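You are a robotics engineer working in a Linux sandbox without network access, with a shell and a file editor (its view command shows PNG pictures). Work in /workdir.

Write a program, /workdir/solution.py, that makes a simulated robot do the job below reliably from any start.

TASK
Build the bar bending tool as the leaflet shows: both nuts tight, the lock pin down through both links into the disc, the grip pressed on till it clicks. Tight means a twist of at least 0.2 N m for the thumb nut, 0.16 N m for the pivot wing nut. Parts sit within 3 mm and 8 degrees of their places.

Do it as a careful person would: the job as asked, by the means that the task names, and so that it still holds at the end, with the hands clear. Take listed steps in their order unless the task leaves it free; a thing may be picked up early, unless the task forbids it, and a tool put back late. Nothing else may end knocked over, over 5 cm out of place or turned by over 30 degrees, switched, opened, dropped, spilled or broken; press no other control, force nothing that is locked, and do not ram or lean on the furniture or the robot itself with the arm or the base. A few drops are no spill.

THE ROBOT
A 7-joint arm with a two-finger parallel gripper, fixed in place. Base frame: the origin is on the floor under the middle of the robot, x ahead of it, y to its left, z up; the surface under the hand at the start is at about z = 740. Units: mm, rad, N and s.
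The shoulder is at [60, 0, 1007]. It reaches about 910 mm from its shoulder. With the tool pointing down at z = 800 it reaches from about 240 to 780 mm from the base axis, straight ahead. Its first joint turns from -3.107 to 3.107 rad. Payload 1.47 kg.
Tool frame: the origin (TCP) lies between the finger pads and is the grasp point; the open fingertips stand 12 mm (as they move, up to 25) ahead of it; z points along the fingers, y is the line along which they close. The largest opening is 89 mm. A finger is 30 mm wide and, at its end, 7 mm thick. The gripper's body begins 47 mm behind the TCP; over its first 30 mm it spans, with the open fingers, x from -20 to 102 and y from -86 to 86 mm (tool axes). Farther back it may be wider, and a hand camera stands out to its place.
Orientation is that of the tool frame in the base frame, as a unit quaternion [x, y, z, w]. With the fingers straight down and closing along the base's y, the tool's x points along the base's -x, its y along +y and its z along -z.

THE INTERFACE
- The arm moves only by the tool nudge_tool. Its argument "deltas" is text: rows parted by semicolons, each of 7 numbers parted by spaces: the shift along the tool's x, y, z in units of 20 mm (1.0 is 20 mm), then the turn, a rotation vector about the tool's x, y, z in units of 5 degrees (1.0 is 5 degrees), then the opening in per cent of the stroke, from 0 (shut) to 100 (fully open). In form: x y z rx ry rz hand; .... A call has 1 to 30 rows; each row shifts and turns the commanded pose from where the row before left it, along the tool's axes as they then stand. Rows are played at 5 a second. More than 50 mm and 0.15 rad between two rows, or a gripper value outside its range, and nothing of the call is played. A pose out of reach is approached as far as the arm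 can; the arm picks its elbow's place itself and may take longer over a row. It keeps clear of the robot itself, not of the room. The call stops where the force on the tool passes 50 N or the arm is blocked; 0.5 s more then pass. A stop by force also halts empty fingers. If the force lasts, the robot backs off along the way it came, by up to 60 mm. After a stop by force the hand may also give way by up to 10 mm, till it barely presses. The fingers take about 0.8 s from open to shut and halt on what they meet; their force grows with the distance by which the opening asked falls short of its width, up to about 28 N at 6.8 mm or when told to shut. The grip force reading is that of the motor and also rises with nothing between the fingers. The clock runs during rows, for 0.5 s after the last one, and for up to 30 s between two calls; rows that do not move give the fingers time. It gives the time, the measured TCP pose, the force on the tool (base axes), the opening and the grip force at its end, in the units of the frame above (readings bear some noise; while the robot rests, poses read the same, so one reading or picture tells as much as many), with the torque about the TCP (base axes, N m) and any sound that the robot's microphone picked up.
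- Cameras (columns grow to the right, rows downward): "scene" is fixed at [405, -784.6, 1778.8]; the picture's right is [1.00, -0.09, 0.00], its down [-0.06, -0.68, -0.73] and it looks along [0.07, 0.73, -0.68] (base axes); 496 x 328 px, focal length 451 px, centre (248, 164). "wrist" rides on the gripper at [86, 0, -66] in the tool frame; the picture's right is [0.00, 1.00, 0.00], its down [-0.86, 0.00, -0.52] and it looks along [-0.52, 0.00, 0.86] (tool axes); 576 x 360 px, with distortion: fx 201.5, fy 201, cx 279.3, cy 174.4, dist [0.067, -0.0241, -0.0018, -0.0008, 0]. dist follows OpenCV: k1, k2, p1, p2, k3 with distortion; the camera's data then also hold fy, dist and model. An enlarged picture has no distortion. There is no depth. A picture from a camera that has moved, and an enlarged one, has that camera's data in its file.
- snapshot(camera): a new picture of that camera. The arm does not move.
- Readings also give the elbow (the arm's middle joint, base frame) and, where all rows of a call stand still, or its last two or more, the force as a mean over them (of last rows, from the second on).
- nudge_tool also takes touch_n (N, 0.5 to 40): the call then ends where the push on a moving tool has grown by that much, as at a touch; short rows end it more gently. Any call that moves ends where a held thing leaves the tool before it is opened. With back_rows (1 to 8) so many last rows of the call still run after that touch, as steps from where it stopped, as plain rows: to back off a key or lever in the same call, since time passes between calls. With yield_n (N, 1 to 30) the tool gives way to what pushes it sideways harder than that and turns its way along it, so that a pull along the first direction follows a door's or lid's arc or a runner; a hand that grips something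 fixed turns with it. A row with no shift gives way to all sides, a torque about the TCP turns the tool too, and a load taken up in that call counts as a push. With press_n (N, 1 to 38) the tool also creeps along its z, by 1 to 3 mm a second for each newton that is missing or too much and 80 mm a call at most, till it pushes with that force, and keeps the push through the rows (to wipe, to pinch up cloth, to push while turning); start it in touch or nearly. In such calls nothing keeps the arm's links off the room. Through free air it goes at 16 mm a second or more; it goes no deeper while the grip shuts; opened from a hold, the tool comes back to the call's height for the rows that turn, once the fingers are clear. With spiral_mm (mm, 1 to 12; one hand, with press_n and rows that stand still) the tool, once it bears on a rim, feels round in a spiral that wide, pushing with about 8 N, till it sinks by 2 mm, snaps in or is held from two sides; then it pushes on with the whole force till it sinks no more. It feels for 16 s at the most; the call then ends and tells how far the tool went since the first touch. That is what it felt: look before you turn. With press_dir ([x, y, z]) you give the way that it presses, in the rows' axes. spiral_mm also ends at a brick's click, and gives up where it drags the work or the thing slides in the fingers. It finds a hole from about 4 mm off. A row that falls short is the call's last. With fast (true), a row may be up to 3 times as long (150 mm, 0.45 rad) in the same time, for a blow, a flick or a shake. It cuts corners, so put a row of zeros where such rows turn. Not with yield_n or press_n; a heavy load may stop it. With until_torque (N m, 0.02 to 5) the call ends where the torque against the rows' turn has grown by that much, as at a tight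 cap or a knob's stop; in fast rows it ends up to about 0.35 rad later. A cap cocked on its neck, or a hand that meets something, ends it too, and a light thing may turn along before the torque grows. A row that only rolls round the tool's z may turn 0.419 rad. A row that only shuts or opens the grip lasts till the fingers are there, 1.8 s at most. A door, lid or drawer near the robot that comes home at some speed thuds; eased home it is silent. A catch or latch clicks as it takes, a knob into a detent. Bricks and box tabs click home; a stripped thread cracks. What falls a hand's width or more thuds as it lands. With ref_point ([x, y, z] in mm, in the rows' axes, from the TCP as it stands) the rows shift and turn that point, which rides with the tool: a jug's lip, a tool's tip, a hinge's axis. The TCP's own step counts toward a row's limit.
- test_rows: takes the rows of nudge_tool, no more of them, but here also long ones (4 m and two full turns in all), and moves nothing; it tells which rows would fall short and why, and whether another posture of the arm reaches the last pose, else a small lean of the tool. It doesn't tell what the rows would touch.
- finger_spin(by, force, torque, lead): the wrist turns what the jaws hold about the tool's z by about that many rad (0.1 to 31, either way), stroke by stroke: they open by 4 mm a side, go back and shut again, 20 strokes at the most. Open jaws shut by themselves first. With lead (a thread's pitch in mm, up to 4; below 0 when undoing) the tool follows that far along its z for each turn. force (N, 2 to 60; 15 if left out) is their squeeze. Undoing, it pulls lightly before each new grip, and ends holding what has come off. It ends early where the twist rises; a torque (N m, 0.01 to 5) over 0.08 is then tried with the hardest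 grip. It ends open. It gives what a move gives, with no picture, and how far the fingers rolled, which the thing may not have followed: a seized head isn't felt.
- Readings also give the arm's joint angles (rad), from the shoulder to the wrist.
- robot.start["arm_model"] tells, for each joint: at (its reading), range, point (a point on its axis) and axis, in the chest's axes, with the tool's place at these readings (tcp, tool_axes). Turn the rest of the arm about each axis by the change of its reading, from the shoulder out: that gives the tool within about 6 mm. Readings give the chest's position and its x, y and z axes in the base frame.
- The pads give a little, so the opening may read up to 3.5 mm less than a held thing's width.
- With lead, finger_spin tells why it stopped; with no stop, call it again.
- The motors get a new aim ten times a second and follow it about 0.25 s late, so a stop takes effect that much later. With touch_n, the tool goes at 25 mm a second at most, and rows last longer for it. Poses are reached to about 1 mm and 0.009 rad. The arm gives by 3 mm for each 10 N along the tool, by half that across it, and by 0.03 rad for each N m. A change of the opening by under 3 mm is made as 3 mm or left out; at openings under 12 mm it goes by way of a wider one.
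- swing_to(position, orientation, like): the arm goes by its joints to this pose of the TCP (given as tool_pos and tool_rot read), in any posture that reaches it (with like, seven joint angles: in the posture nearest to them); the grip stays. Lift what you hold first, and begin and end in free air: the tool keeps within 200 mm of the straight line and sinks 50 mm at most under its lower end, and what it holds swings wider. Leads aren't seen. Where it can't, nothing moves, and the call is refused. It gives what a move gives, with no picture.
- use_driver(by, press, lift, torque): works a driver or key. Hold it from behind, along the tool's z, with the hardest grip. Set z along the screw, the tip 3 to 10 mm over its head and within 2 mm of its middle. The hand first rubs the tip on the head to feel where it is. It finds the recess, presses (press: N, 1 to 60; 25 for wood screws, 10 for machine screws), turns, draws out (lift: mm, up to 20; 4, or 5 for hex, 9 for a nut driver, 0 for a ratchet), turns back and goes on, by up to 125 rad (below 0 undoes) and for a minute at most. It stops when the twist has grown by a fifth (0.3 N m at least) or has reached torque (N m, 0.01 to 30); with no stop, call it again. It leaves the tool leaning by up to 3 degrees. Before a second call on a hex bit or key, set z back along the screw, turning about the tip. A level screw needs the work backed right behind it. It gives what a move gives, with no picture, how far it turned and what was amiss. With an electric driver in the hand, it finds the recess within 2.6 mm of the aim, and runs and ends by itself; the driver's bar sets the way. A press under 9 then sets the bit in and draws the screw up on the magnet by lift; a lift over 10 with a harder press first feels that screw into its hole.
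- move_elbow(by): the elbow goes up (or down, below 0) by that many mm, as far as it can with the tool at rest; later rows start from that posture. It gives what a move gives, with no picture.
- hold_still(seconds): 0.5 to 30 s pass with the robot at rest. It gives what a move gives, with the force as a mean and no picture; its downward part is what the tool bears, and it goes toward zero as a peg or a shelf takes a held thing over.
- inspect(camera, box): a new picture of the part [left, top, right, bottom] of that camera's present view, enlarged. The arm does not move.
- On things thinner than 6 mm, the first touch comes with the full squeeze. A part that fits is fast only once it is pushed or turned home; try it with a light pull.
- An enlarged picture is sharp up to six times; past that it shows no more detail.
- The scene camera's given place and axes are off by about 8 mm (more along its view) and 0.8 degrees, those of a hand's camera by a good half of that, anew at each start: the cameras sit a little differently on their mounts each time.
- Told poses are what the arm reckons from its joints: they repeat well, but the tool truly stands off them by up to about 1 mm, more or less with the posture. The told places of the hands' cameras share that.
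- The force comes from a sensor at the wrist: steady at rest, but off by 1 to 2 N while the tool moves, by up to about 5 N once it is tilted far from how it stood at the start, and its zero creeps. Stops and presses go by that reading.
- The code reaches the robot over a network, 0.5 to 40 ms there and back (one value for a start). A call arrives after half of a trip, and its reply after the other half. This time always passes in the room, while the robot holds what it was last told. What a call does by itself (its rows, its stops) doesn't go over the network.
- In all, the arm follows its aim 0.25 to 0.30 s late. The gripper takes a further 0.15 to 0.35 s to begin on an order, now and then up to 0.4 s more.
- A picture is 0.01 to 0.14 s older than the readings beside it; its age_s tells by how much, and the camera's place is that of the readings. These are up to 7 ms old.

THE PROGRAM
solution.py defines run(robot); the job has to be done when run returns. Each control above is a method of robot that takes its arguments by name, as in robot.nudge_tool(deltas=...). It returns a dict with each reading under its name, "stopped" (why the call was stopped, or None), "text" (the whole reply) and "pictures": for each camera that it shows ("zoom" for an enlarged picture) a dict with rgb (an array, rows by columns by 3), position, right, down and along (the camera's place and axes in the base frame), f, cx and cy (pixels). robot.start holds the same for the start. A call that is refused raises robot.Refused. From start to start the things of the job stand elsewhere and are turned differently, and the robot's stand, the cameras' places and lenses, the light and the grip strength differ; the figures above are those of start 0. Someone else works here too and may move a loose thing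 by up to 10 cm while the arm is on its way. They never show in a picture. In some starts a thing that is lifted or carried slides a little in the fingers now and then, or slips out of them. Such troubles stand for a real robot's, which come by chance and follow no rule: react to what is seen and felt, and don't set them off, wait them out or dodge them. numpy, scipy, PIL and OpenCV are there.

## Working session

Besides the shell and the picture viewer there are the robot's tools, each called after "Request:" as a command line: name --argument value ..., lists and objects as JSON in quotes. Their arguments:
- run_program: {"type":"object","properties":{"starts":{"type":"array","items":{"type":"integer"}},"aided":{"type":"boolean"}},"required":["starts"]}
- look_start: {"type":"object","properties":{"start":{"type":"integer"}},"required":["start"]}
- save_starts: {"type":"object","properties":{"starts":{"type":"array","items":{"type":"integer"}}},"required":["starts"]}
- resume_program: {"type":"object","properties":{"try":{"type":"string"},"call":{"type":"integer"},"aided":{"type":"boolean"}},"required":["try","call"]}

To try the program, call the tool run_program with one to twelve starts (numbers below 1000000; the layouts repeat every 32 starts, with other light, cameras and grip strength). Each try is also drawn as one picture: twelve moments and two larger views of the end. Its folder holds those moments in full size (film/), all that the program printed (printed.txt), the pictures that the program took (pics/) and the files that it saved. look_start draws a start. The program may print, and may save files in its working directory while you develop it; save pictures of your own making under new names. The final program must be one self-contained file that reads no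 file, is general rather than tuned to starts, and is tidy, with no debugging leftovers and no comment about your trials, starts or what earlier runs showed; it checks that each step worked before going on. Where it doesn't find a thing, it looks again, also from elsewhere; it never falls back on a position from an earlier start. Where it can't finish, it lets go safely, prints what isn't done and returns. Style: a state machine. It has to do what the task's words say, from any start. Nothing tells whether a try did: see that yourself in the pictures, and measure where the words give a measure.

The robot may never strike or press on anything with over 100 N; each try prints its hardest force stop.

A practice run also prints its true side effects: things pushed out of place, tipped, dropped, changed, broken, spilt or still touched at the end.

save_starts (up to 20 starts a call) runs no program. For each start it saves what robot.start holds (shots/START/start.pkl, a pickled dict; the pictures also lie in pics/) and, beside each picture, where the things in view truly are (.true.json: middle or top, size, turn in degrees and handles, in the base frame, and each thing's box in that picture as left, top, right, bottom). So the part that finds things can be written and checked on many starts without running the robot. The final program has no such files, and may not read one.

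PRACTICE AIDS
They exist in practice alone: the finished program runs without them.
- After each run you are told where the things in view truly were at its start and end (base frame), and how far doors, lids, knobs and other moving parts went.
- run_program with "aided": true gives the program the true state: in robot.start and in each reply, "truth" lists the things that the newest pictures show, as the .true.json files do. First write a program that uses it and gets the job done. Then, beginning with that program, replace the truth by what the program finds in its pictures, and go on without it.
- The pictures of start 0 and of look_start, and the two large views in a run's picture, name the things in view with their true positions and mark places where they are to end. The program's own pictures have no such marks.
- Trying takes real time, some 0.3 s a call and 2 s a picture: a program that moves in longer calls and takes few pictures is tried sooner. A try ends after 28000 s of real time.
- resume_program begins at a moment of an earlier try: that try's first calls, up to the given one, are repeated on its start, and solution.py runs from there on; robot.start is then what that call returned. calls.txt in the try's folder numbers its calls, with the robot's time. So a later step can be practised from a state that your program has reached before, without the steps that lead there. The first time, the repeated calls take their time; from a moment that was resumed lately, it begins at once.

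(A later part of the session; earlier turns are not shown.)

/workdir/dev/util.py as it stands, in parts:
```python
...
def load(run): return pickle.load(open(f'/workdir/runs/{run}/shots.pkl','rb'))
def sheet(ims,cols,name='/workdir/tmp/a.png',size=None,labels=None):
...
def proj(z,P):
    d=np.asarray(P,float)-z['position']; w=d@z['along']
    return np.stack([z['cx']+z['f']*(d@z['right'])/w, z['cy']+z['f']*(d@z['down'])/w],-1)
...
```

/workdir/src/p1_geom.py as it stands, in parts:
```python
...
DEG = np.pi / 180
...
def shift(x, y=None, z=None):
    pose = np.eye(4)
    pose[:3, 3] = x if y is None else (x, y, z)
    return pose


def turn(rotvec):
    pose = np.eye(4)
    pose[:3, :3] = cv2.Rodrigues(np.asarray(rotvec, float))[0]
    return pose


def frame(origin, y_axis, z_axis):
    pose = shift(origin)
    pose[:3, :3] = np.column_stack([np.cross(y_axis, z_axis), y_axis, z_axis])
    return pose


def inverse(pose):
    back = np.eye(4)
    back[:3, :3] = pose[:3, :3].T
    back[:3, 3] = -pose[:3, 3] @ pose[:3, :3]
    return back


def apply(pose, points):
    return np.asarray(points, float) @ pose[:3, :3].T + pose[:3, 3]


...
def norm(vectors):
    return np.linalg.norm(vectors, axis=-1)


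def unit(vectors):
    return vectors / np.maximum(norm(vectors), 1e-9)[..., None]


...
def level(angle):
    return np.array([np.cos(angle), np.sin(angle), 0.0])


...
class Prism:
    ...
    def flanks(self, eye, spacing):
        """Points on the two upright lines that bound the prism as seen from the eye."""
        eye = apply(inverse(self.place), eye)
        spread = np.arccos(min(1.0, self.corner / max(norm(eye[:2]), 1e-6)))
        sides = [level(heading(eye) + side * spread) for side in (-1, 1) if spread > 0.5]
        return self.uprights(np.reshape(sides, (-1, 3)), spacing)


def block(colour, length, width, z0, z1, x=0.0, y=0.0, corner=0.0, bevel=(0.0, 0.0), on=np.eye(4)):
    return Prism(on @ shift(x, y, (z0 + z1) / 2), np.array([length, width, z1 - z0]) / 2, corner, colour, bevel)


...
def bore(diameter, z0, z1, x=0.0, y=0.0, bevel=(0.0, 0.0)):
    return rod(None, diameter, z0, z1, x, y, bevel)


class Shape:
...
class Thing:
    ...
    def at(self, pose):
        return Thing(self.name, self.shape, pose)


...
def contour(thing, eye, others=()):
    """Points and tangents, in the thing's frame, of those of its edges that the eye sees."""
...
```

Request:
run_program --starts '[7,2]' --aided true

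```text
start 7: the program ran to its end; ended at 247 s after 158 calls; force stops 0; side effects: none; picture: runs/008_start7/film.png
truly, at the start (base frame, mm): bender base middle [401.0, 356.0, 783.0], turned -50.0 degrees; anvil block middle [-13.0, 569.0, 751.0], turned 59.0 degrees; plain stop pin middle [153.0, 670.0, 771.0], turned -49.0 degrees; plain stop pin middle [179.0, 640.0, 771.0], turned -49.0 degrees; stop roller middle [85.0, 432.0, 753.0], turned 99.0 degrees; stop roller middle [189.0, 295.0, 753.0], turned -121.0 degrees; lever link middle [556.0, 172.0, 744.0], turned 9.0 degrees; lever link middle [347.0, 164.0, 744.0], turned 157.0 degrees; large former middle [260.0, 737.0, 752.0], turned -17.0 degrees; shouldered pin middle [60.0, 634.0, 760.0], turned -108.0 degrees; shouldered pin middle [224.0, 264.0, 760.0], turned -168.0 degrees; shouldered pin middle [91.0, 531.0, 760.0], turned -122.0 degrees; pressure roller middle [296.0, 273.0, 752.0], turned -12.0 degrees; lever handle middle [479.0, 39.0, 771.0], turned -29.0 degrees; thrust washer middle [99.0, 702.0, 744.0], turned 12.0 degrees; lock pin middle [249.0, 340.0, 747.0], turned -107.0 degrees
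truly, at the end (base frame, mm): bender base middle [401.0, 356.0, 783.0], turned -50.0 degrees; anvil block middle [-13.0, 569.0, 751.0], turned 59.0 degrees; plain stop pin middle [153.0, 670.0, 771.0], turned -49.0 degrees; plain stop pin middle [179.0, 640.0, 771.0], turned -49.0 degrees; stop roller middle [85.0, 432.0, 753.0], turned 99.0 degrees; stop roller middle [189.0, 295.0, 753.0], turned -121.0 degrees; lever link middle [556.0, 172.0, 744.0], turned 9.0 degrees; lever link middle [347.0, 164.0, 744.0], turned 157.0 degrees; large former middle [260.0, 737.0, 752.0], turned -17.0 degrees; shouldered pin middle [60.0, 634.0, 760.0], turned -108.0 degrees; shouldered pin middle [224.0, 264.0, 760.0], turned -168.0 degrees; shouldered pin middle [91.0, 531.0, 760.0], turned -122.0 degrees; pressure roller middle [296.0, 273.0, 752.0], turned -12.0 degrees; lever handle middle [479.0, 39.0, 771.0], turned -29.0 degrees; thrust washer middle [99.0, 702.0, 744.0], turned 12.0 degrees; lock pin middle [249.0, 340.0, 747.0], turned -107.0 degrees
go [ -2.1 483.7 870. ] err [-0.64 -0.3  -1.9 ] [-0.23 -0.26 -0.18] F [-0.1, 0.1, 0.1] w 88.8 0.1 t 24.4 
go [170.1 481.9 860. ] err [-0.35 -0.91  1.2 ] [0.17 0.19 0.27] F [-0.2, 0.1, 0.1] w 88.8 0.0 t 93.9 
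go [ 364.4  399.7 1020. ] err [ 1.64  1.04 -2.3 ] [-0.41 -0.2  -0.25] F [0.2, 0.3, 0.0] w 88.8 0.1 t 240.1

start 2: the program ran to its end; ended at 141 s after 88 calls; force stops 0; side effects: none; picture: runs/008_start2/film.png
truly, at the start (base frame, mm): bender base middle [420.0, 284.0, 783.0], turned -43.0 degrees; anvil block middle [37.0, 523.0, 751.0], turned -39.0 degrees; plain stop pin middle [133.0, 575.0, 771.0], turned -51.0 degrees; plain stop pin middle [159.0, 544.0, 771.0], turned -51.0 degrees; stop roller middle [161.0, 440.0, 753.0], turned -94.0 degrees; stop roller middle [235.0, 739.0, 753.0], turned -161.0 degrees; lever link middle [793.0, 146.0, 744.0], turned 80.0 degrees; lever link middle [549.0, 14.0, 744.0], turned -94.0 degrees; large former middle [95.0, 410.0, 752.0], turned -160.0 degrees; shouldered pin middle [41.0, 436.0, 760.0], turned 153.0 degrees; shouldered pin middle [208.0, 403.0, 760.0], turned -87.0 degrees; shouldered pin middle [389.0, 484.0, 760.0], turned 16.0 degrees; pressure roller middle [242.0, 660.0, 752.0], turned -8.0 degrees; lever handle middle [704.0, 234.0, 771.0], turned -159.0 degrees; thrust washer middle [211.0, 343.0, 744.0], turned 59.0 degrees; lock pin middle [227.0, 561.0, 747.0], turned -127.0 degrees
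truly, at the end (base frame, mm): bender base middle [420.0, 284.0, 783.0], turned -43.0 degrees; anvil block middle [37.0, 523.0, 751.0], turned -39.0 degrees; plain stop pin middle [133.0, 575.0, 771.0], turned -51.0 degrees; plain stop pin middle [159.0, 544.0, 771.0], turned -51.0 degrees; stop roller middle [161.0, 440.0, 753.0], turned -94.0 degrees; stop roller middle [235.0, 739.0, 753.0], turned -161.0 degrees; lever link middle [793.0, 146.0, 744.0], turned 80.0 degrees; lever link middle [549.0, 14.0, 744.0], turned -94.0 degrees; large former middle [95.0, 410.0, 752.0], turned -160.0 degrees; shouldered pin middle [41.0, 436.0, 760.0], turned 153.0 degrees; shouldered pin middle [208.0, 403.0, 760.0], turned -87.0 degrees; shouldered pin middle [389.0, 484.0, 760.0], turned 16.0 degrees; pressure roller middle [242.0, 660.0, 752.0], turned -8.0 degrees; lever handle middle [704.0, 234.0, 771.0], turned -159.0 degrees; thrust washer middle [211.0, 343.0, 744.0], turned 59.0 degrees; lock pin middle [227.0, 561.0, 747.0], turned -127.0 degrees
go [ 87.7 324.3 870. ] err [-0.09  1.69  1.5 ] [ 0.08  0.08 -0.23] F [0.1, -0.2, 0.2] w 88.7 0.1 t 24.5
```

```bash
cd /workdir; python3 -c "
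import sys; sys.path.insert(0,'dev')
from util import *
S=load('008_start2')
T=[]
for k in ('nut','grip','wing'):
    L=[z for z in S if z['tag']==k]; T+=[L[i] for i in (0,1,2,4,5)]
S=load('008_start7')
for k in ('spin','lock'):
    L=[z for z in S if z['tag']==k]; T+=[L[i] for i in (0,1,2,4,5)]
sheet([z['rgb'][::-1,::-1] for z in T],5,size=(400,250))
"
```

```text
(no output)
```

View /workdir/tmp/a.png

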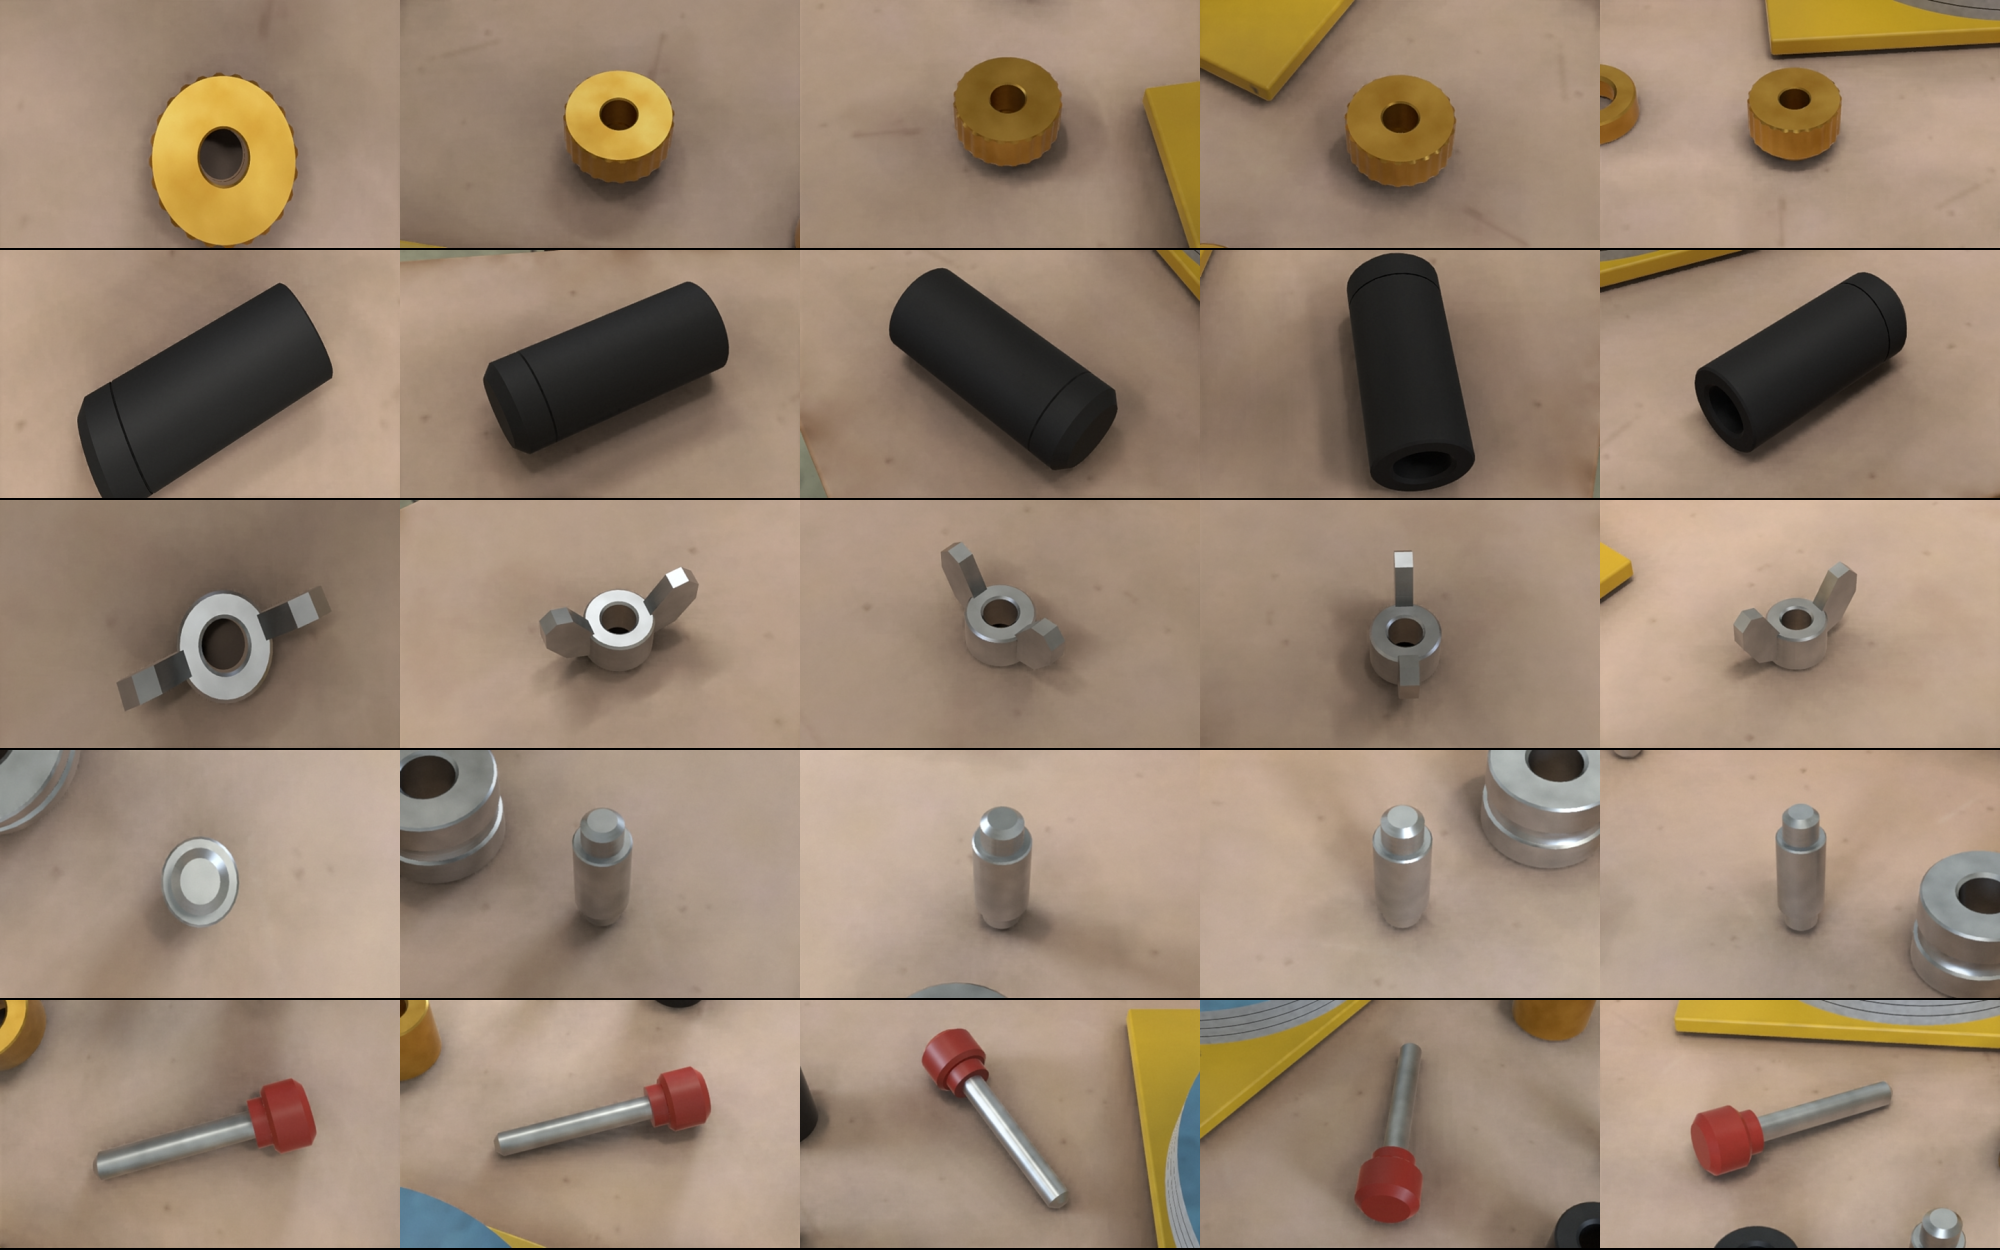

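```bash
cd /workdir; cat > src/p3_fit.py <<'EOF'
# ---------------------------------------------------------------- pictures and edge fitting

def sample(image, pixels):
    """Values of the image at pixel places; zero outside it."""
    flat = (pixels - 0.5).astype(np.float32).reshape(len(pixels), -1, 2)
    return cv2.remap(image, flat, None, cv2.INTER_LINEAR).reshape(pixels.shape[:-1] + image.shape[2:])


def camera_pose(picture):
    along = unit(np.asarray(picture["along"], float))
    return frame(picture["position"], unit(np.cross(along, picture["right"])), along)


class View:
    """An undistorted picture with its camera; 'blinds' are things that ride in front of the lens."""

    def __init__(self, picture, correction=np.eye(4), blinds=()):
        self.rgb = np.asarray(picture["rgb"])
        self.pose = camera_pose(picture) @ correction
        self.eye = self.pose[:3, 3]
        self.focal, self.centre = picture["f"], np.array([picture["cx"], picture["cy"]])
        self.size = np.array(self.rgb.shape[1::-1])
        self.blinds = list(blinds)

    def pixels(self, points):
        local = (points - self.eye) @ self.pose[:3, :3]
        return self.centre + self.focal * local[..., :2] / np.maximum(local[..., 2:], 1.0)

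    def rays(self, pixels):
        return (pixels - self.centre) / self.focal @ self.pose[:3, :2].T + self.pose[:3, 2]

    def at_height(self, pixels, z):
        rays = self.rays(pixels)
        return self.eye + rays * (z - self.eye[2]) / np.minimum(rays[..., 2:], -0.02)

    def holds(self, pixels, margin=3):
        return ((pixels > margin) & (pixels < self.size - margin)).all(-1)

    def scale(self, point):
        return self.focal / max((point - self.eye) @ self.pose[:3, 2], 1.0)

    @cached_property
    def slopes(self):
        """Colour gradients along columns and rows, in units of the picture's grain."""
        smooth = cv2.GaussianBlur(self.rgb.astype(np.float32), (0, 0), 1.0)
        across, down = cv2.Sobel(smooth, -1, 1, 0) / 8, cv2.Sobel(smooth, -1, 0, 1) / 8
        grain = 0.5 + 2.0 * np.median(norm(across[::3, ::3]))
        return across / grain, down / grain

    def edge_strength(self, pixels, normals):
        across, down = (sample(slope, pixels) for slope in self.slopes)
        nx, ny = normals[..., :1], normals[..., 1:]
        return np.maximum(norm(across * nx + down * ny) - norm(across * ny - down * nx), 0)


class Trace:
    """The edges of one thing that one view shows."""

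    def __init__(self, view, thing, others):
        points, tangents = contour(thing, view.eye, [*others, *view.blinds])
        seen = view.holds(view.pixels(apply(thing.pose, points)))
        self.view, self.points = view, points[seen]
        self.scale = view.scale(thing.middle)
        way = unit(view.pixels(apply(thing.pose, self.points + 0.01 * tangents[seen])) - self.pixels(thing.pose))
        self.normals = way[:, ::-1] * (1, -1)

    def pixels(self, pose):
        return self.view.pixels(apply(pose, self.points))

    def match(self, pose, reach):
        """Distance in pixels from each point to the picture's edge beside it, and the trust in that edge."""
        if not len(self.points):
            return np.zeros(0), np.zeros(0)
        reach = max(reach * self.scale, 0.9)
        steps = np.arange(-int(2.5 * reach + 2), int(2.5 * reach + 2) + 1)
        normals = self.normals[:, None]
        strength = self.view.edge_strength(self.pixels(pose)[:, None] + steps[:, None] * normals, normals)
        before, here, after = strength[:, :-2], strength[:, 1:-1], strength[:, 2:]
        offsets = steps[1:-1] + np.clip((after - before) / np.maximum(4 * here - 2 * before - 2 * after, 1e-6), -0.5, 0.5)
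        trust = ((here > before) & (here >= after)) * here ** 2 / (here ** 2 + 2) * np.exp(-0.5 * (offsets / reach) ** 2)
        best = np.arange(len(trust)), trust.argmax(1)
        return offsets[best], trust[best]


def adjust(views, thing, poses_for, spread, others=(), reaches=(2.0, 1.0, 0.5, 0.25)):
    """Finds the numbers for which poses_for(numbers), one pose a view, lays the thing's edges on the pictures'.

    Returns them with the share of edges that the pictures bear out."""
    numbers, spread = np.zeros(len(spread)), np.asarray(spread, float)
    for reach in reaches:
        poses = poses_for(numbers)
        traces = [Trace(view, thing.at(pose), others) for view, pose in zip(views, poses)]
        scales = np.concatenate([np.full(len(trace.points), trace.scale) for trace in traces])
        if len(scales) < 8:
            return numbers, 0.0

        def along_normals(poses):
            return np.concatenate([(t.pixels(pose) * t.normals).sum(1) for t, pose in zip(traces, poses)]) / scales

        here = along_normals(poses)
        slope = np.stack([(along_normals(poses_for(numbers + 1e-3 * step)) - here) / 1e-3 for step in np.diag(spread)], 1)
        for _ in range(4):
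            offsets, trust = np.concatenate([t.match(pose, reach) for t, pose in zip(traces, poses_for(numbers))], 1)
            weighted = slope.T * trust / (0.6 + reach) ** 2
            numbers = numbers + spread * np.linalg.solve(
                weighted @ slope + np.eye(len(spread)), weighted @ (offsets / scales) - numbers / spread)
    return numbers, float(trust.mean())


def refine(views, thing, spread, others=(), reaches=(2.0, 1.0, 0.5, 0.25), axes=None):
    """Fits a thing's pose; spread is the doubt in three shifts and three turns, in the given axes."""
    axes = shift(thing.middle) if axes is None else axes
    spread = np.asarray(spread, float)
    basis, rest = np.eye(6)[spread > 0], inverse(axes) @ thing.pose

    def poses_for(numbers):
        change = numbers @ basis
        return [axes @ shift(change[:3]) @ turn(change[3:]) @ rest] * len(views)

    numbers, support = adjust(views, thing, poses_for, spread[spread > 0], others, reaches)
    return thing.at(poses_for(numbers)[0]), support


EOF
cat > dev/meas.py <<'EOF'
import sys; sys.path.insert(0,'/workdir/dev')
from util import *
exec(open('/workdir/src/p1_geom.py').read()); exec(open('/workdir/src/p3_fit.py').read())
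from scipy.spatial import cKDTree
np.set_printoptions(precision=2,suppress=True,linewidth=150)
def overlay(view,things,others=(),up=2,col=(0,255,0)):
    im=cv2.resize(view.rgb,None,fx=up,fy=up,interpolation=cv2.INTER_CUBIC)
    for t in things:
        for u in Trace(view,t,[o for o in others if o is not t]).pixels(t.pose): cv2.circle(im,tuple(int(v*16) for v in u*up-.5),12*up if up>1 else 12,col,-1,cv2.LINE_AA,4)
    return im
def measure(shots,build,P,free,reaches=(2,1,.5,.3,.2),corr=np.eye(4),its=4):
    "build(P)->thing ; P may hold camera terms c0..c5"
    P=dict(P)
    def cam(P): return corr@shift(*[P.get(f'c{i}',0) for i in range(3)])@turn(np.array([P.get(f'c{i}',0) for i in range(3,6)])*DEG)
    V=[View(z,cam(P)) for z in shots]
    def setcam(P):
        for v,z in zip(V,shots): v.pose=camera_pose(z)@cam(P); v.eye=v.pose[:3,3]; v.focal=z['f']*(1+P.get('f',0)/100)
    for reach in reaches:
        for it in range(its):
            setcam(P); th=build(P); tr=[Trace(v,th,()) for v in V]
            off,w=np.concatenate([t.match(th.pose,reach) for t in tr],1)
            base=np.concatenate([(t.pixels(th.pose)*t.normals).sum(1) for t in tr]); J=[]
            if it==0 or True:
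              for k in free:
                Q=dict(P); Q[k]=Q.get(k,0)+1e-3; setcam(Q); t2=build(Q); col=[]
                for v,t in zip(V,tr):
                    pts=t.points
                    if k not in ('x','y','z','yaw','tilt','f') and not (k[0]=='c' and k[1:].isdigit()):
                        c=np.concatenate([r[:,0] for r in t2.shape.rims]+[p.flanks(apply(inverse(t2.pose),v.eye),t2.shape.spacing) for p in t2.shape.solids]); d,i=cKDTree(c).query(pts); pts=np.where((d<5e-3)[:,None],c[i],pts)
                    col.append((v.pixels(apply(t2.pose,pts))*t.normals).sum(1))
                J.append((np.concatenate(col)-base)/1e-3)
            J=np.array(J).T
            dx=np.linalg.solve((J.T*w)@J+np.eye(len(free))*2,(J.T*w)@off)
            for k,d in zip(free,dx): P[k]=P.get(k,0)+d
    setcam(P)
    print('support %.2f rms %.2f'%(w.mean(),np.sqrt((w*off**2).sum()/w.sum())),{k:round(float(P[k]),2) for k in free})
    return P,V,cam(P)
EOF
python3 -c "
exec(open('dev/meas.py').read())
S=load('006_start7')
ims=[]
T=shift(401,356,0)@turn(Z*-50*DEG)@shift(-57,0,0)
for i,h in ((0,760),(2,760)):
    v=View(S[i])
    u,w=np.meshgrid(np.arange(-100,220,1/3),np.arange(100,-100,-1/3))
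    im=sample(v.rgb,v.pixels(apply(T,np.stack([u,w,u*0+h],-1))))
    im[::60,:,:]=im[::60]//2; im[:,::60]=im[:,::60]//2
    ims.append(im)
sheet(ims,2)
"
```

```text
(no output)
```

View /workdir/tmp/a.png

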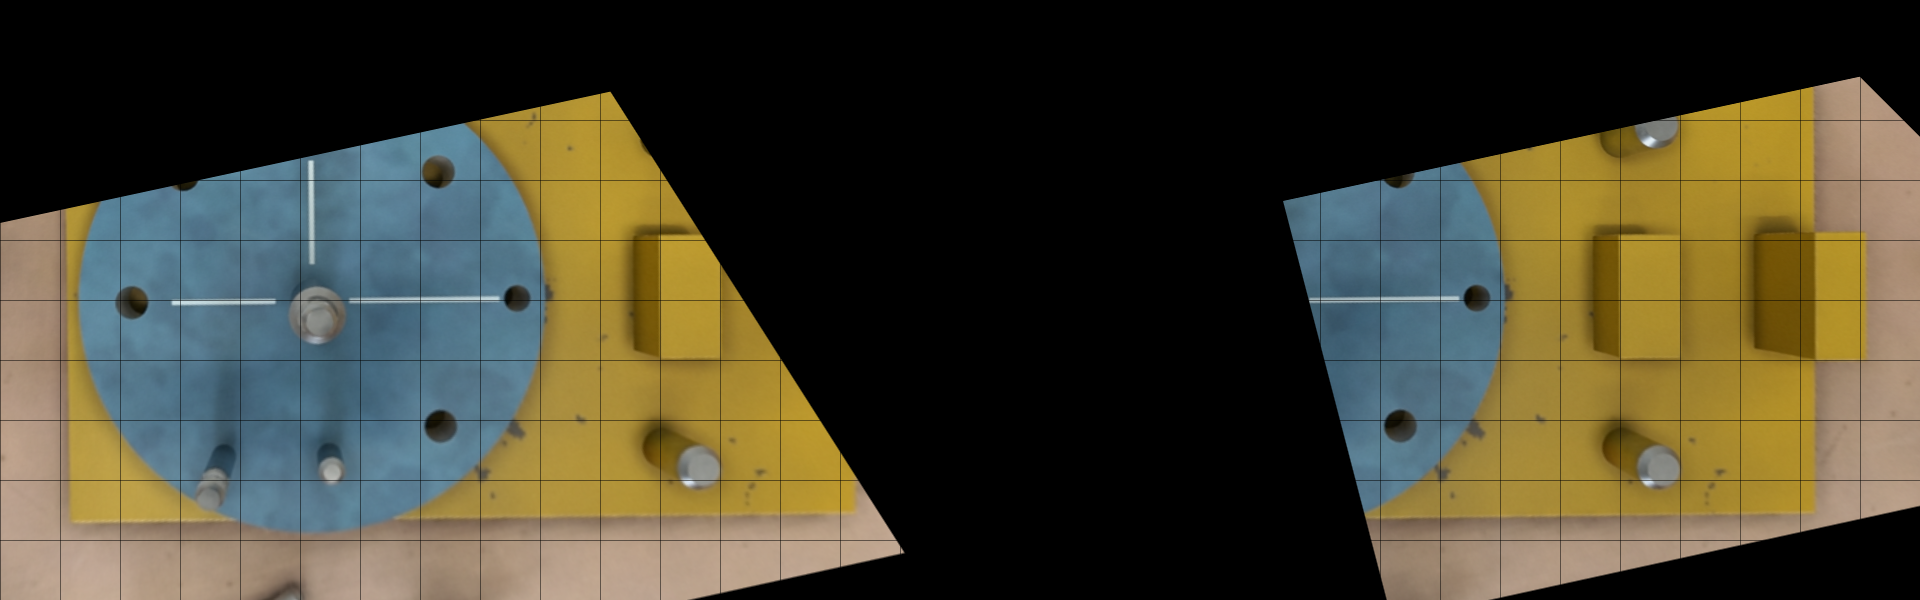

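```bash
cd /workdir; cat > dev/m_base.py <<'EOF'
exec(open('/workdir/dev/meas.py').read())
S=[z for z in load('006_start7') if z['tag'][:4] in ('base','post','plat','stud')]
def build(P):
    g=type('o',(),P)
    pr=[block('yellow',g.px1-g.px0,g.pw,0,g.pz,x=(g.px0+g.px1)/2),rod('blue',g.dd,g.pz,g.dz)]
    pr+=[bore(g.hd,g.pz,g.dz,*(g.hr*level(a*DEG))[:2],bevel=(None,0)) for a in (-45,45,90,135,180)]+[bore(g.ld,g.pz,g.dz,g.lx,bevel=(None,0))]
    if P['full']:
        pr+=[rod('steel',g.postd,g.dz,g.postz,bevel=(0,g.postb)),rod('steel',g.thd,g.postz,g.thz,bevel=(None,g.thb))]
        pr+=[rod('steel',g.sd,g.dz,g.sz,g.sx,g.sy,bevel=(0,g.sb)),rod('steel',g.wd,g.dz,g.wz,g.wx,g.wy,bevel=(0,g.wb))]
        pr+=[rod('steel',g.gd,g.pz,g.gz,g.gx,s*g.gy,bevel=(0,g.gb)) for s in (-1,1)]
        pr+=[block('yellow',g.al,g.aw,g.pz,g.az,g.ax),block('yellow',g.bl,g.bw,g.pz,g.bz,g.bx)]
    return Thing('b',Shape(*pr,spacing=3),shift(g.x,g.y,g.z)@turn(Z*g.yaw*DEG))
P=dict(x=367.2,y=396.2,z=740,yaw=-49.6,px0=-85,px1=190,pw=156,pz=8,dd=156,dz=20,hd=11,hr=60,ld=9,lx=68,full=0,
 postd=14,postz=70,postb=2,thd=8,thz=85,thb=1,sd=8,sz=58,sx=-30,sy=-52,sb=1,wd=8,wz=38,wx=5,wy=-52,wb=1.5,gd=14,gz=28,gx=124,gy=52,gb=2,al=20,aw=42,az=20,ax=126,bl=16,bw=40,bz=28,bx=180)
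C=['c0','c1','c2','c3','c4','c5']
P,V,c=measure([z for z in S if z['tag'][:4]=='base'],build,P,['x','y','yaw']+C,reaches=(3,2,1))
P,V,c=measure(S,build,P,['x','y','z','yaw','px0','px1','pw','pz','dd','dz','hd','hr','ld','lx']+C,reaches=(1,.5,.3),its=2)
P['full']=1
P,V,c=measure(S,build,P,'postz thz sz sx sy wz wx wy gz gx gy al aw az ax bl bw bz bx'.split(),reaches=(2,1),its=3)
P,V,c=measure(S,build,P,[k for k in P if k!='full'],reaches=(.5,.3,.2),its=2)
pickle.dump((P,c),open('/workdir/tmp/base7.pkl','wb'))
sheet([overlay(V[i],[build(P)]) for i in (5,6,7,21,22,23)],3,size=(660,412))
EOF
time python3 dev/m_base.py
```

```text
support 0.71 rms 1.15 {'x': 366.81, 'y': 395.46, 'yaw': -49.52, 'c0': 0.1, 'c1': 2.88, 'c2': 2.03, 'c3': 0.59, 'c4': 0.09, 'c5': 0.26}
support 0.78 rms 0.52 {'x': 366.89, 'y': 395.5, 'z': 744.91, 'yaw': -49.55, 'px0': -85.12, 'px1': 190.42, 'pw': 156.36, 'pz': 3.44, 'dd': 150.44, 'dz': 20.22, 'hd': 10.47, 'hr': 58.14, 'ld': 8.4, 'lx': 66.21, 'c0': 0.71, 'c1': -0.26, 'c2': 1.58, 'c3': -0.28, 'c4': -0.03, 'c5': 0.17}
support 0.89 rms 0.82 {'postz': 68.99, 'thz': 81.83, 'sz': 55.38, 'sx': -29.09, 'sy': -50.17, 'wz': 36.32, 'wx': 5.0, 'wy': -50.14, 'gz': 26.07, 'gx': 122.42, 'gy': 54.15, 'al': 19.59, 'aw': 39.88, 'az': 19.9, 'ax': 122.33, 'bl': 15.69, 'bw': 39.92, 'bz': 27.68, 'bx': 176.74}
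support 0.77 rms 0.46 {'x': 366.85, 'y': 395.46, 'z': 747.15, 'yaw': -49.53, 'px0': -84.93, 'px1': 189.95, 'pw': 156.01, 'pz': 5.05, 'dd': 150.22, 'dz': 21.54, 'hd': 10.48, 'hr': 58.08, 'ld': 8.42, 'lx': 66.12, 'postd': 13.99, 'postz': 70.09, 'postb': 1.99, 'thd': 7.86, 'thz': 83.09, 'thb': 0.96, 'sd': 7.95, 'sz': 56.47, 'sx': -29.07, 'sy': -50.08, 'sb': 1.02, 'wd': 8.08, 'wz': 37.52, 'wx': 4.98, 'wy': -50.08, 'wb': 1.54, 'gd': 13.95, 'gz': 27.49, 'gx': 122.26, 'gy': 54.07, 'gb': 2.07, 'al': 19.67, 'aw': 39.85, 'az': 21.23, 'ax': 122.21, 'bl': 15.72, 'bw': 39.8, 'bz': 29.08, 'bx': 176.48, 'c0': 0.86, 'c1': 1.38, 'c2': -1.33, 'c3': -0.32, 'c4': -0.06, 'c5': 0.15}
real	0m21.472s
user	0m23.070s
sys	0m0.422s
```

View /workdir/tmp/a.png

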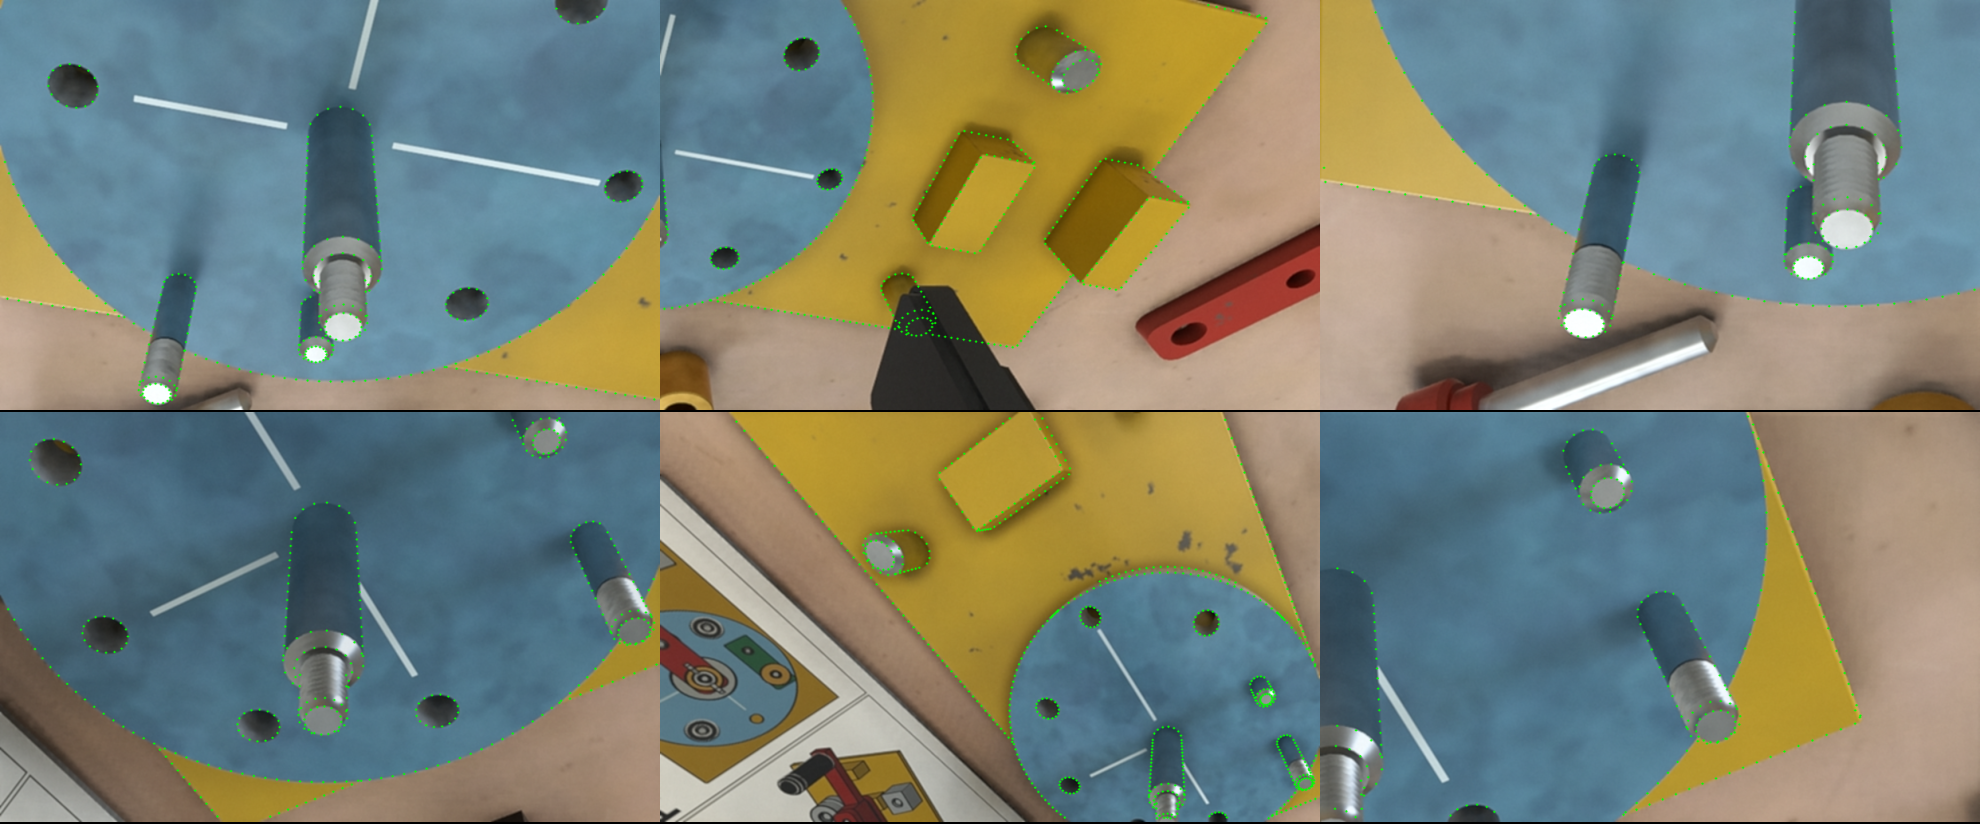

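```bash
cd /workdir; cat > dev/m_parts.py <<'EOF'
exec(open('/workdir/dev/meas.py').read())
BASE=Shape(block('yellow',275,156,0,8,52.5,bevel=(0,1)),rod('blue',150,8,24),*[bore(10.5,8,24,*(58*level(a*DEG))[:2],bevel=(None,0)) for a in (-45,45,90,135,180)],bore(8.5,8,24,66,bevel=(None,0)),
 rod('steel',14,24,72.5,bevel=(0,2)),rod('steel',7.9,72.5,85.5,bevel=(None,1)),rod('steel',8,24,59,-29,-50,(0,1)),rod('steel',8,24,40,5,-50,(0,1.5)),rod('steel',14,8,30,122,54,(0,2)),rod('steel',14,8,30,122,-54,(0,2)),block('yellow',20,40,8,23.8,122),block('yellow',16,40,8,31.8,176),spacing=3)
C=['c0','c1','c2','c3','c4','c5']
cal={}
for run,x,y,yaw in (('008_start7',366.9,395.5,-49.5),('008_start2',381.6,319.8,-43)):
    S=load(run)
    P,V,c=measure([z for z in S if z['tag']=='base'],lambda P:Thing('b',BASE,shift(P['x'],P['y'],740)@turn(Z*P['yaw']*DEG)),dict(x=x,y=y,yaw=yaw),['x','y','yaw']+C,reaches=(4,3,2,1,.5,.3))
    cal[run]=(S,c)
o=lambda P:type('o',(),P)
def ring(P): g=o(P); return Shape(rod('a',g.D,0,g.H,bevel=(g.b,g.b)),bore(g.d,0,g.H,bevel=(g.e,g.e)),spacing=1.5)
def former(P): g=o(P); return Shape(rod('a',g.D,0,g.h1,bevel=(g.b,0)),rod('a',g.D-8,g.h1,g.H-g.h1,bevel=(None,0)),rod('a',g.D,g.H-g.h1,g.H,bevel=(0,g.b)),bore(g.d,0,g.H,bevel=(g.e,g.e)),spacing=1.5)
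def square(P): g=o(P); return Shape(block('a',g.L,g.L,0,g.H,corner=g.r),bore(g.d,0,g.H),spacing=1.5)
def anvil(P): g=o(P); return Shape(block('a',g.L,g.W,0,g.H,corner=g.r),bore(g.d,0,g.H,g.x1),bore(g.d2,0,g.H,g.x2),spacing=1.5)
def spin(P): g=o(P); return Shape(rod('a',g.d,0,g.h1,bevel=(g.b,None)),rod('a',g.D,g.h1,g.h2,bevel=(g.e,g.e)),rod('a',g.d,g.h2,g.H,bevel=(0,g.b)),spacing=1.5)
def stop(P): g=o(P); return Shape(rod('a',g.d,24,g.H,bevel=(None,g.b)),spacing=1.5)
def link(P): g=o(P); return Shape(block('a',g.L,g.W,0,g.H,corner=g.r),*[bore(P['d%d'%i],0,g.H,P['x%d'%i]) for i in range(5)],spacing=2)
def handle(P): g=o(P); return Shape(block('a',g.e1+69,g.W,0,g.H,(g.e1-69)/2),block('a',g.e2-g.e1,g.w,0,g.h,(g.e2+g.e1)/2),bore(g.d,0,g.H,g.x1),bore(g.d,0,g.H,g.x2),rod('a',g.pd,g.h,g.pz,g.px,bevel=(0,g.pb)),spacing=2)
def nut(P): g=o(P); return Shape(rod('a',g.D1,0,g.h1,bevel=(0,None)),rod('a',g.D,g.h1,g.H),bore(g.d,0,g.H),spacing=1.5)
def wing(P): g=o(P); return Shape(rod('a',g.D,0,g.H,bevel=(g.b,g.b)),bore(g.d,0,g.H,bevel=(g.e,g.e)),*[block('a',g.l,g.t,g.z1-1,g.z1,s*g.x1,bevel=(None,0)) for s in (-1,1)],*[block('a',.01,g.t,g.z2-1,g.z2,s*g.x2,bevel=(None,0)) for s in (-1,1)],spacing=1.)
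def lock(P): g=o(P); return Shape(rod('a',g.d,0,g.h1,bevel=(g.b,None)),rod('a',g.D1,g.h1,g.h2,bevel=(0,None)),rod('a',g.D,g.h2,g.H,bevel=(g.e1,g.e2)),spacing=1.5)
def grip(P): g=o(P); return Shape(rod('a',g.D,0,g.H,bevel=(0,g.b)),bore(g.d,0,40,bevel=(0,None)),spacing=1.5)
J={'anvil':(7,anvil,dict(yaw=59,L=64,W=24,H=22,r=2,d=8.6,d2=8.6,x1=-17,x2=17)),
'spin':(7,spin,dict(d=10,D=14,h1=7.5,h2=31.5,H=39,b=1.7,e=1)),
'stop':(7,stop,dict(d=10,H=58,b=1.7)),
'washer':(2,ring,dict(x=211,y=343,D=28,H=8,b=.6,d=14.6,e=1)),
'roller':(7,ring,dict(D=25,H=26,b=.6,d=10.6,e=1)),
'press':(7,ring,dict(D=31,H=23.5,b=.6,d=14.6,e=1)),
'small':(7,former,dict(D=37,H=24,b=.6,d=14.6,e=1,h1=8)),
'large':(2,former,dict(D=49,H=24,b=.6,d=14.6,e=1,h1=8)),
'square':(7,square,dict(yaw=-149,L=34,H=24,r=2,d=14.6)),
'link':(7,link,dict(yaw=157,L=154,W=28,H=8,r=8,d0=14.6,x0=-63,d1=10.5,x1=-17,d2=8.6,x2=3,d3=10.5,x3=31,d4=10.5,x4=59)),
'handle':(7,handle,dict(yaw=-29,e1=-13,e2=69,W=24,H=24,w=20,h=8,d=14.6,x1=-55,x2=-27,pd=12,pz=62,px=59,pb=1.5)),
'nut':(2,nut,dict(D1=14,h1=5,D=24,H=17,d=8.5)),
'wing':(2,wing,dict(yaw=0,D=16,H=10,b=.7,d=8,e=.5,l=3,t=4,z1=20,x1=15,x2=19,z2=17)),
'lock':(7,lock,dict(yaw=0,tilt=84,z=744,d=8,h1=52,b=1.5,D1=14,h2=57,D=20,H=72,e1=1,e2=2)),
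'grip':(2,grip,dict(yaw=0,tilt=90,z=752,D=24,H=56,b=3,d=13))}
ims=[]
for k,(st,f,P) in J.items():
    if len(sys.argv)>1 and k not in sys.argv: continue
    S,c=cal[f'008_start{st}']; S=[z for z in S if z['tag']==k]
    P={'x':S[0]['at'][0],'y':S[0]['at'][1],**P}
    b=lambda P:Thing(k,f(P),shift(P['x'],P['y'],P.get('z',740))@turn(Z*P.get('yaw',0)*DEG)@turn(Y*P.get('tilt',0)*DEG)@shift(0,0,-P['H']/2 if 'tilt' in P else 0))
    V=[View(z,c) for z in S]
    if k in('nut','wing','lock','grip'):
        if k=='lock': P['z']=747.5
        best=[]
        for yaw in range(0,360,8) if 'yaw' in P else [0]:
            th=b({**P,'yaw':yaw}); d=np.array([(x,y,0) for x in np.arange(-16,16,.8) for y in np.arange(-16,16,.8)]); sc=0
            for v in V[1:5]:
                t=Trace(v,th,()); e=v.edge_strength(v.pixels(apply(th.pose,t.points)+d[:,None]),t.normals[None]); sc=sc+(e/(e+2)).mean(1)
            best.append((sc.max(),yaw,*d[sc.argmax()][:2]))
        _,yaw,dx,dy=max(best); P['x']+=dx; P['y']+=dy
        if 'yaw' in P: P['yaw']=yaw
    print(k,end=' ')
    import io,contextlib
    with contextlib.redirect_stdout(io.StringIO()): P,V,_=measure(S,b,P,[q for q in P if q in('x','y','yaw')],reaches=(2,1),corr=c)
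    P,V,_=measure(S,b,P,list(P),reaches=(1,.6,.4,.25,.15),corr=c,its=3)
    v=V[4]; im=overlay(v,[b(P)]); u=(v.pixels(b(P).middle)*2).astype(int); h=int(b(P).shape.radius*v.scale(b(P).middle)*2.1)
    ims.append(im[max(u[1]-h,0):u[1]+h,max(u[0]-h,0):u[0]+h][::-1,::-1])
sheet(ims,5,size=(400,360))
EOF
time python3 dev/m_parts.py
```

```text
support 0.77 rms 0.42 {'x': 367.06, 'y': 395.69, 'yaw': -47.16, 'c0': -2.78, 'c1': -1.03, 'c2': 3.11, 'c3': -0.31, 'c4': 1.18, 'c5': -1.88}
support 0.81 rms 0.40 {'x': 381.48, 'y': 318.77, 'yaw': -48.35, 'c0': 11.19, 'c1': 3.49, 'c2': 6.75, 'c3': 0.37, 'c4': -3.3, 'c5': 4.7}
anvil support 0.35 rms 0.50 {'x': -13.11, 'y': 567.57, 'yaw': 61.22, 'L': 63.84, 'W': 23.85, 'H': 22.44, 'r': 2.08, 'd': 8.7, 'd2': 8.73, 'x1': -17.01, 'x2': 16.91}
spin support 0.24 rms 0.92 {'x': 89.61, 'y': 530.13, 'd': 10.23, 'D': 13.63, 'h1': 4.89, 'h2': 31.65, 'H': 37.67, 'b': 1.73, 'e': 1.44}
stop support 0.28 rms 0.80 {'x': 177.17, 'y': 638.97, 'd': 10.18, 'H': 56.69, 'b': 1.69}
washer support 0.21 rms 0.76 {'x': 209.77, 'y': 344.66, 'D': 27.64, 'H': 7.66, 'b': 0.47, 'd': 14.62, 'e': 1.04}
roller support 0.17 rms 0.91 {'x': 83.72, 'y': 431.39, 'D': 24.55, 'H': 25.5, 'b': 0.62, 'd': 10.46, 'e': 0.71}
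press support 0.20 rms 0.89 {'x': 294.64, 'y': 273.08, 'D': 30.21, 'H': 22.52, 'b': 0.38, 'd': 14.36, 'e': 0.51}
small support 0.20 rms 0.93 {'x': 133.44, 'y': 501.09, 'D': 36.08, 'H': 23.17, 'b': 0.25, 'd': 14.48, 'e': 0.75, 'h1': 8.97}
large support 0.22 rms 0.80 {'x': 96.4, 'y': 413.47, 'D': 47.45, 'H': 23.23, 'b': 0.03, 'd': 14.43, 'e': 0.67, 'h1': 7.78}
square support 0.28 rms 0.68 {'x': 188.06, 'y': 428.47, 'yaw': -146.82, 'L': 34.14, 'H': 23.9, 'r': 2.36, 'd': 14.76}
link support 0.39 rms 0.58 {'x': 345.8, 'y': 164.11, 'yaw': 159.32, 'L': 154.6, 'W': 28.26, 'H': 7.84, 'r': 8.57, 'd0': 14.32, 'x0': -62.26, 'd1': 10.14, 'x1': -17.19, 'd2': 8.23, 'x2': 3.77, 'd3': 10.27, 'x3': 31.26, 'd4': 10.12, 'x4': 59.54}
handle support 0.35 rms 0.71 {'x': 477.24, 'y': 41.02, 'yaw': -27.07, 'e1': -12.3, 'e2': 70.47, 'W': 24.39, 'H': 21.81, 'w': 19.96, 'h': 7.7, 'd': 14.5, 'x1': -54.9, 'x2': -26.66, 'pd': 12.72, 'pz': 61.87, 'px': 58.22, 'pb': 1.89}
nut support 0.27 rms 0.55 {'x': 247.41, 'y': 291.88, 'D1': 15.01, 'h1': 4.85, 'D': 25.87, 'H': 16.33, 'd': 9.6}
wing support 0.16 rms 0.92 {'x': 437.35, 'y': 82.66, 'yaw': 125.02, 'D': 14.6, 'H': 10.65, 'b': 0.53, 'd': 8.49, 'e': 1.49, 'l': 3.99, 't': 3.56, 'z1': 21.77, 'x1': 15.18, 'x2': 18.76, 'z2': 16.32}
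lock support 0.28 rms 0.73 {'x': 248.33, 'y': 340.21, 'yaw': 166.4, 'tilt': 83.5, 'z': 748.06, 'd': 6.86, 'h1': 53.94, 'b': 2.59, 'D1': 13.94, 'h2': 57.88, 'D': 19.82, 'H': 72.65, 'e1': 0.83, 'e2': 2.19}
grip support 0.18 rms 0.60 {'x': 296.62, 'y': 195.74, 'yaw': 151.06, 'tilt': 90.2, 'z': 752.06, 'D': 23.8, 'H': 54.54, 'b': 1.68, 'd': 20.62}
real	0m31.426s
user	0m32.490s
sys	0m0.485s
```

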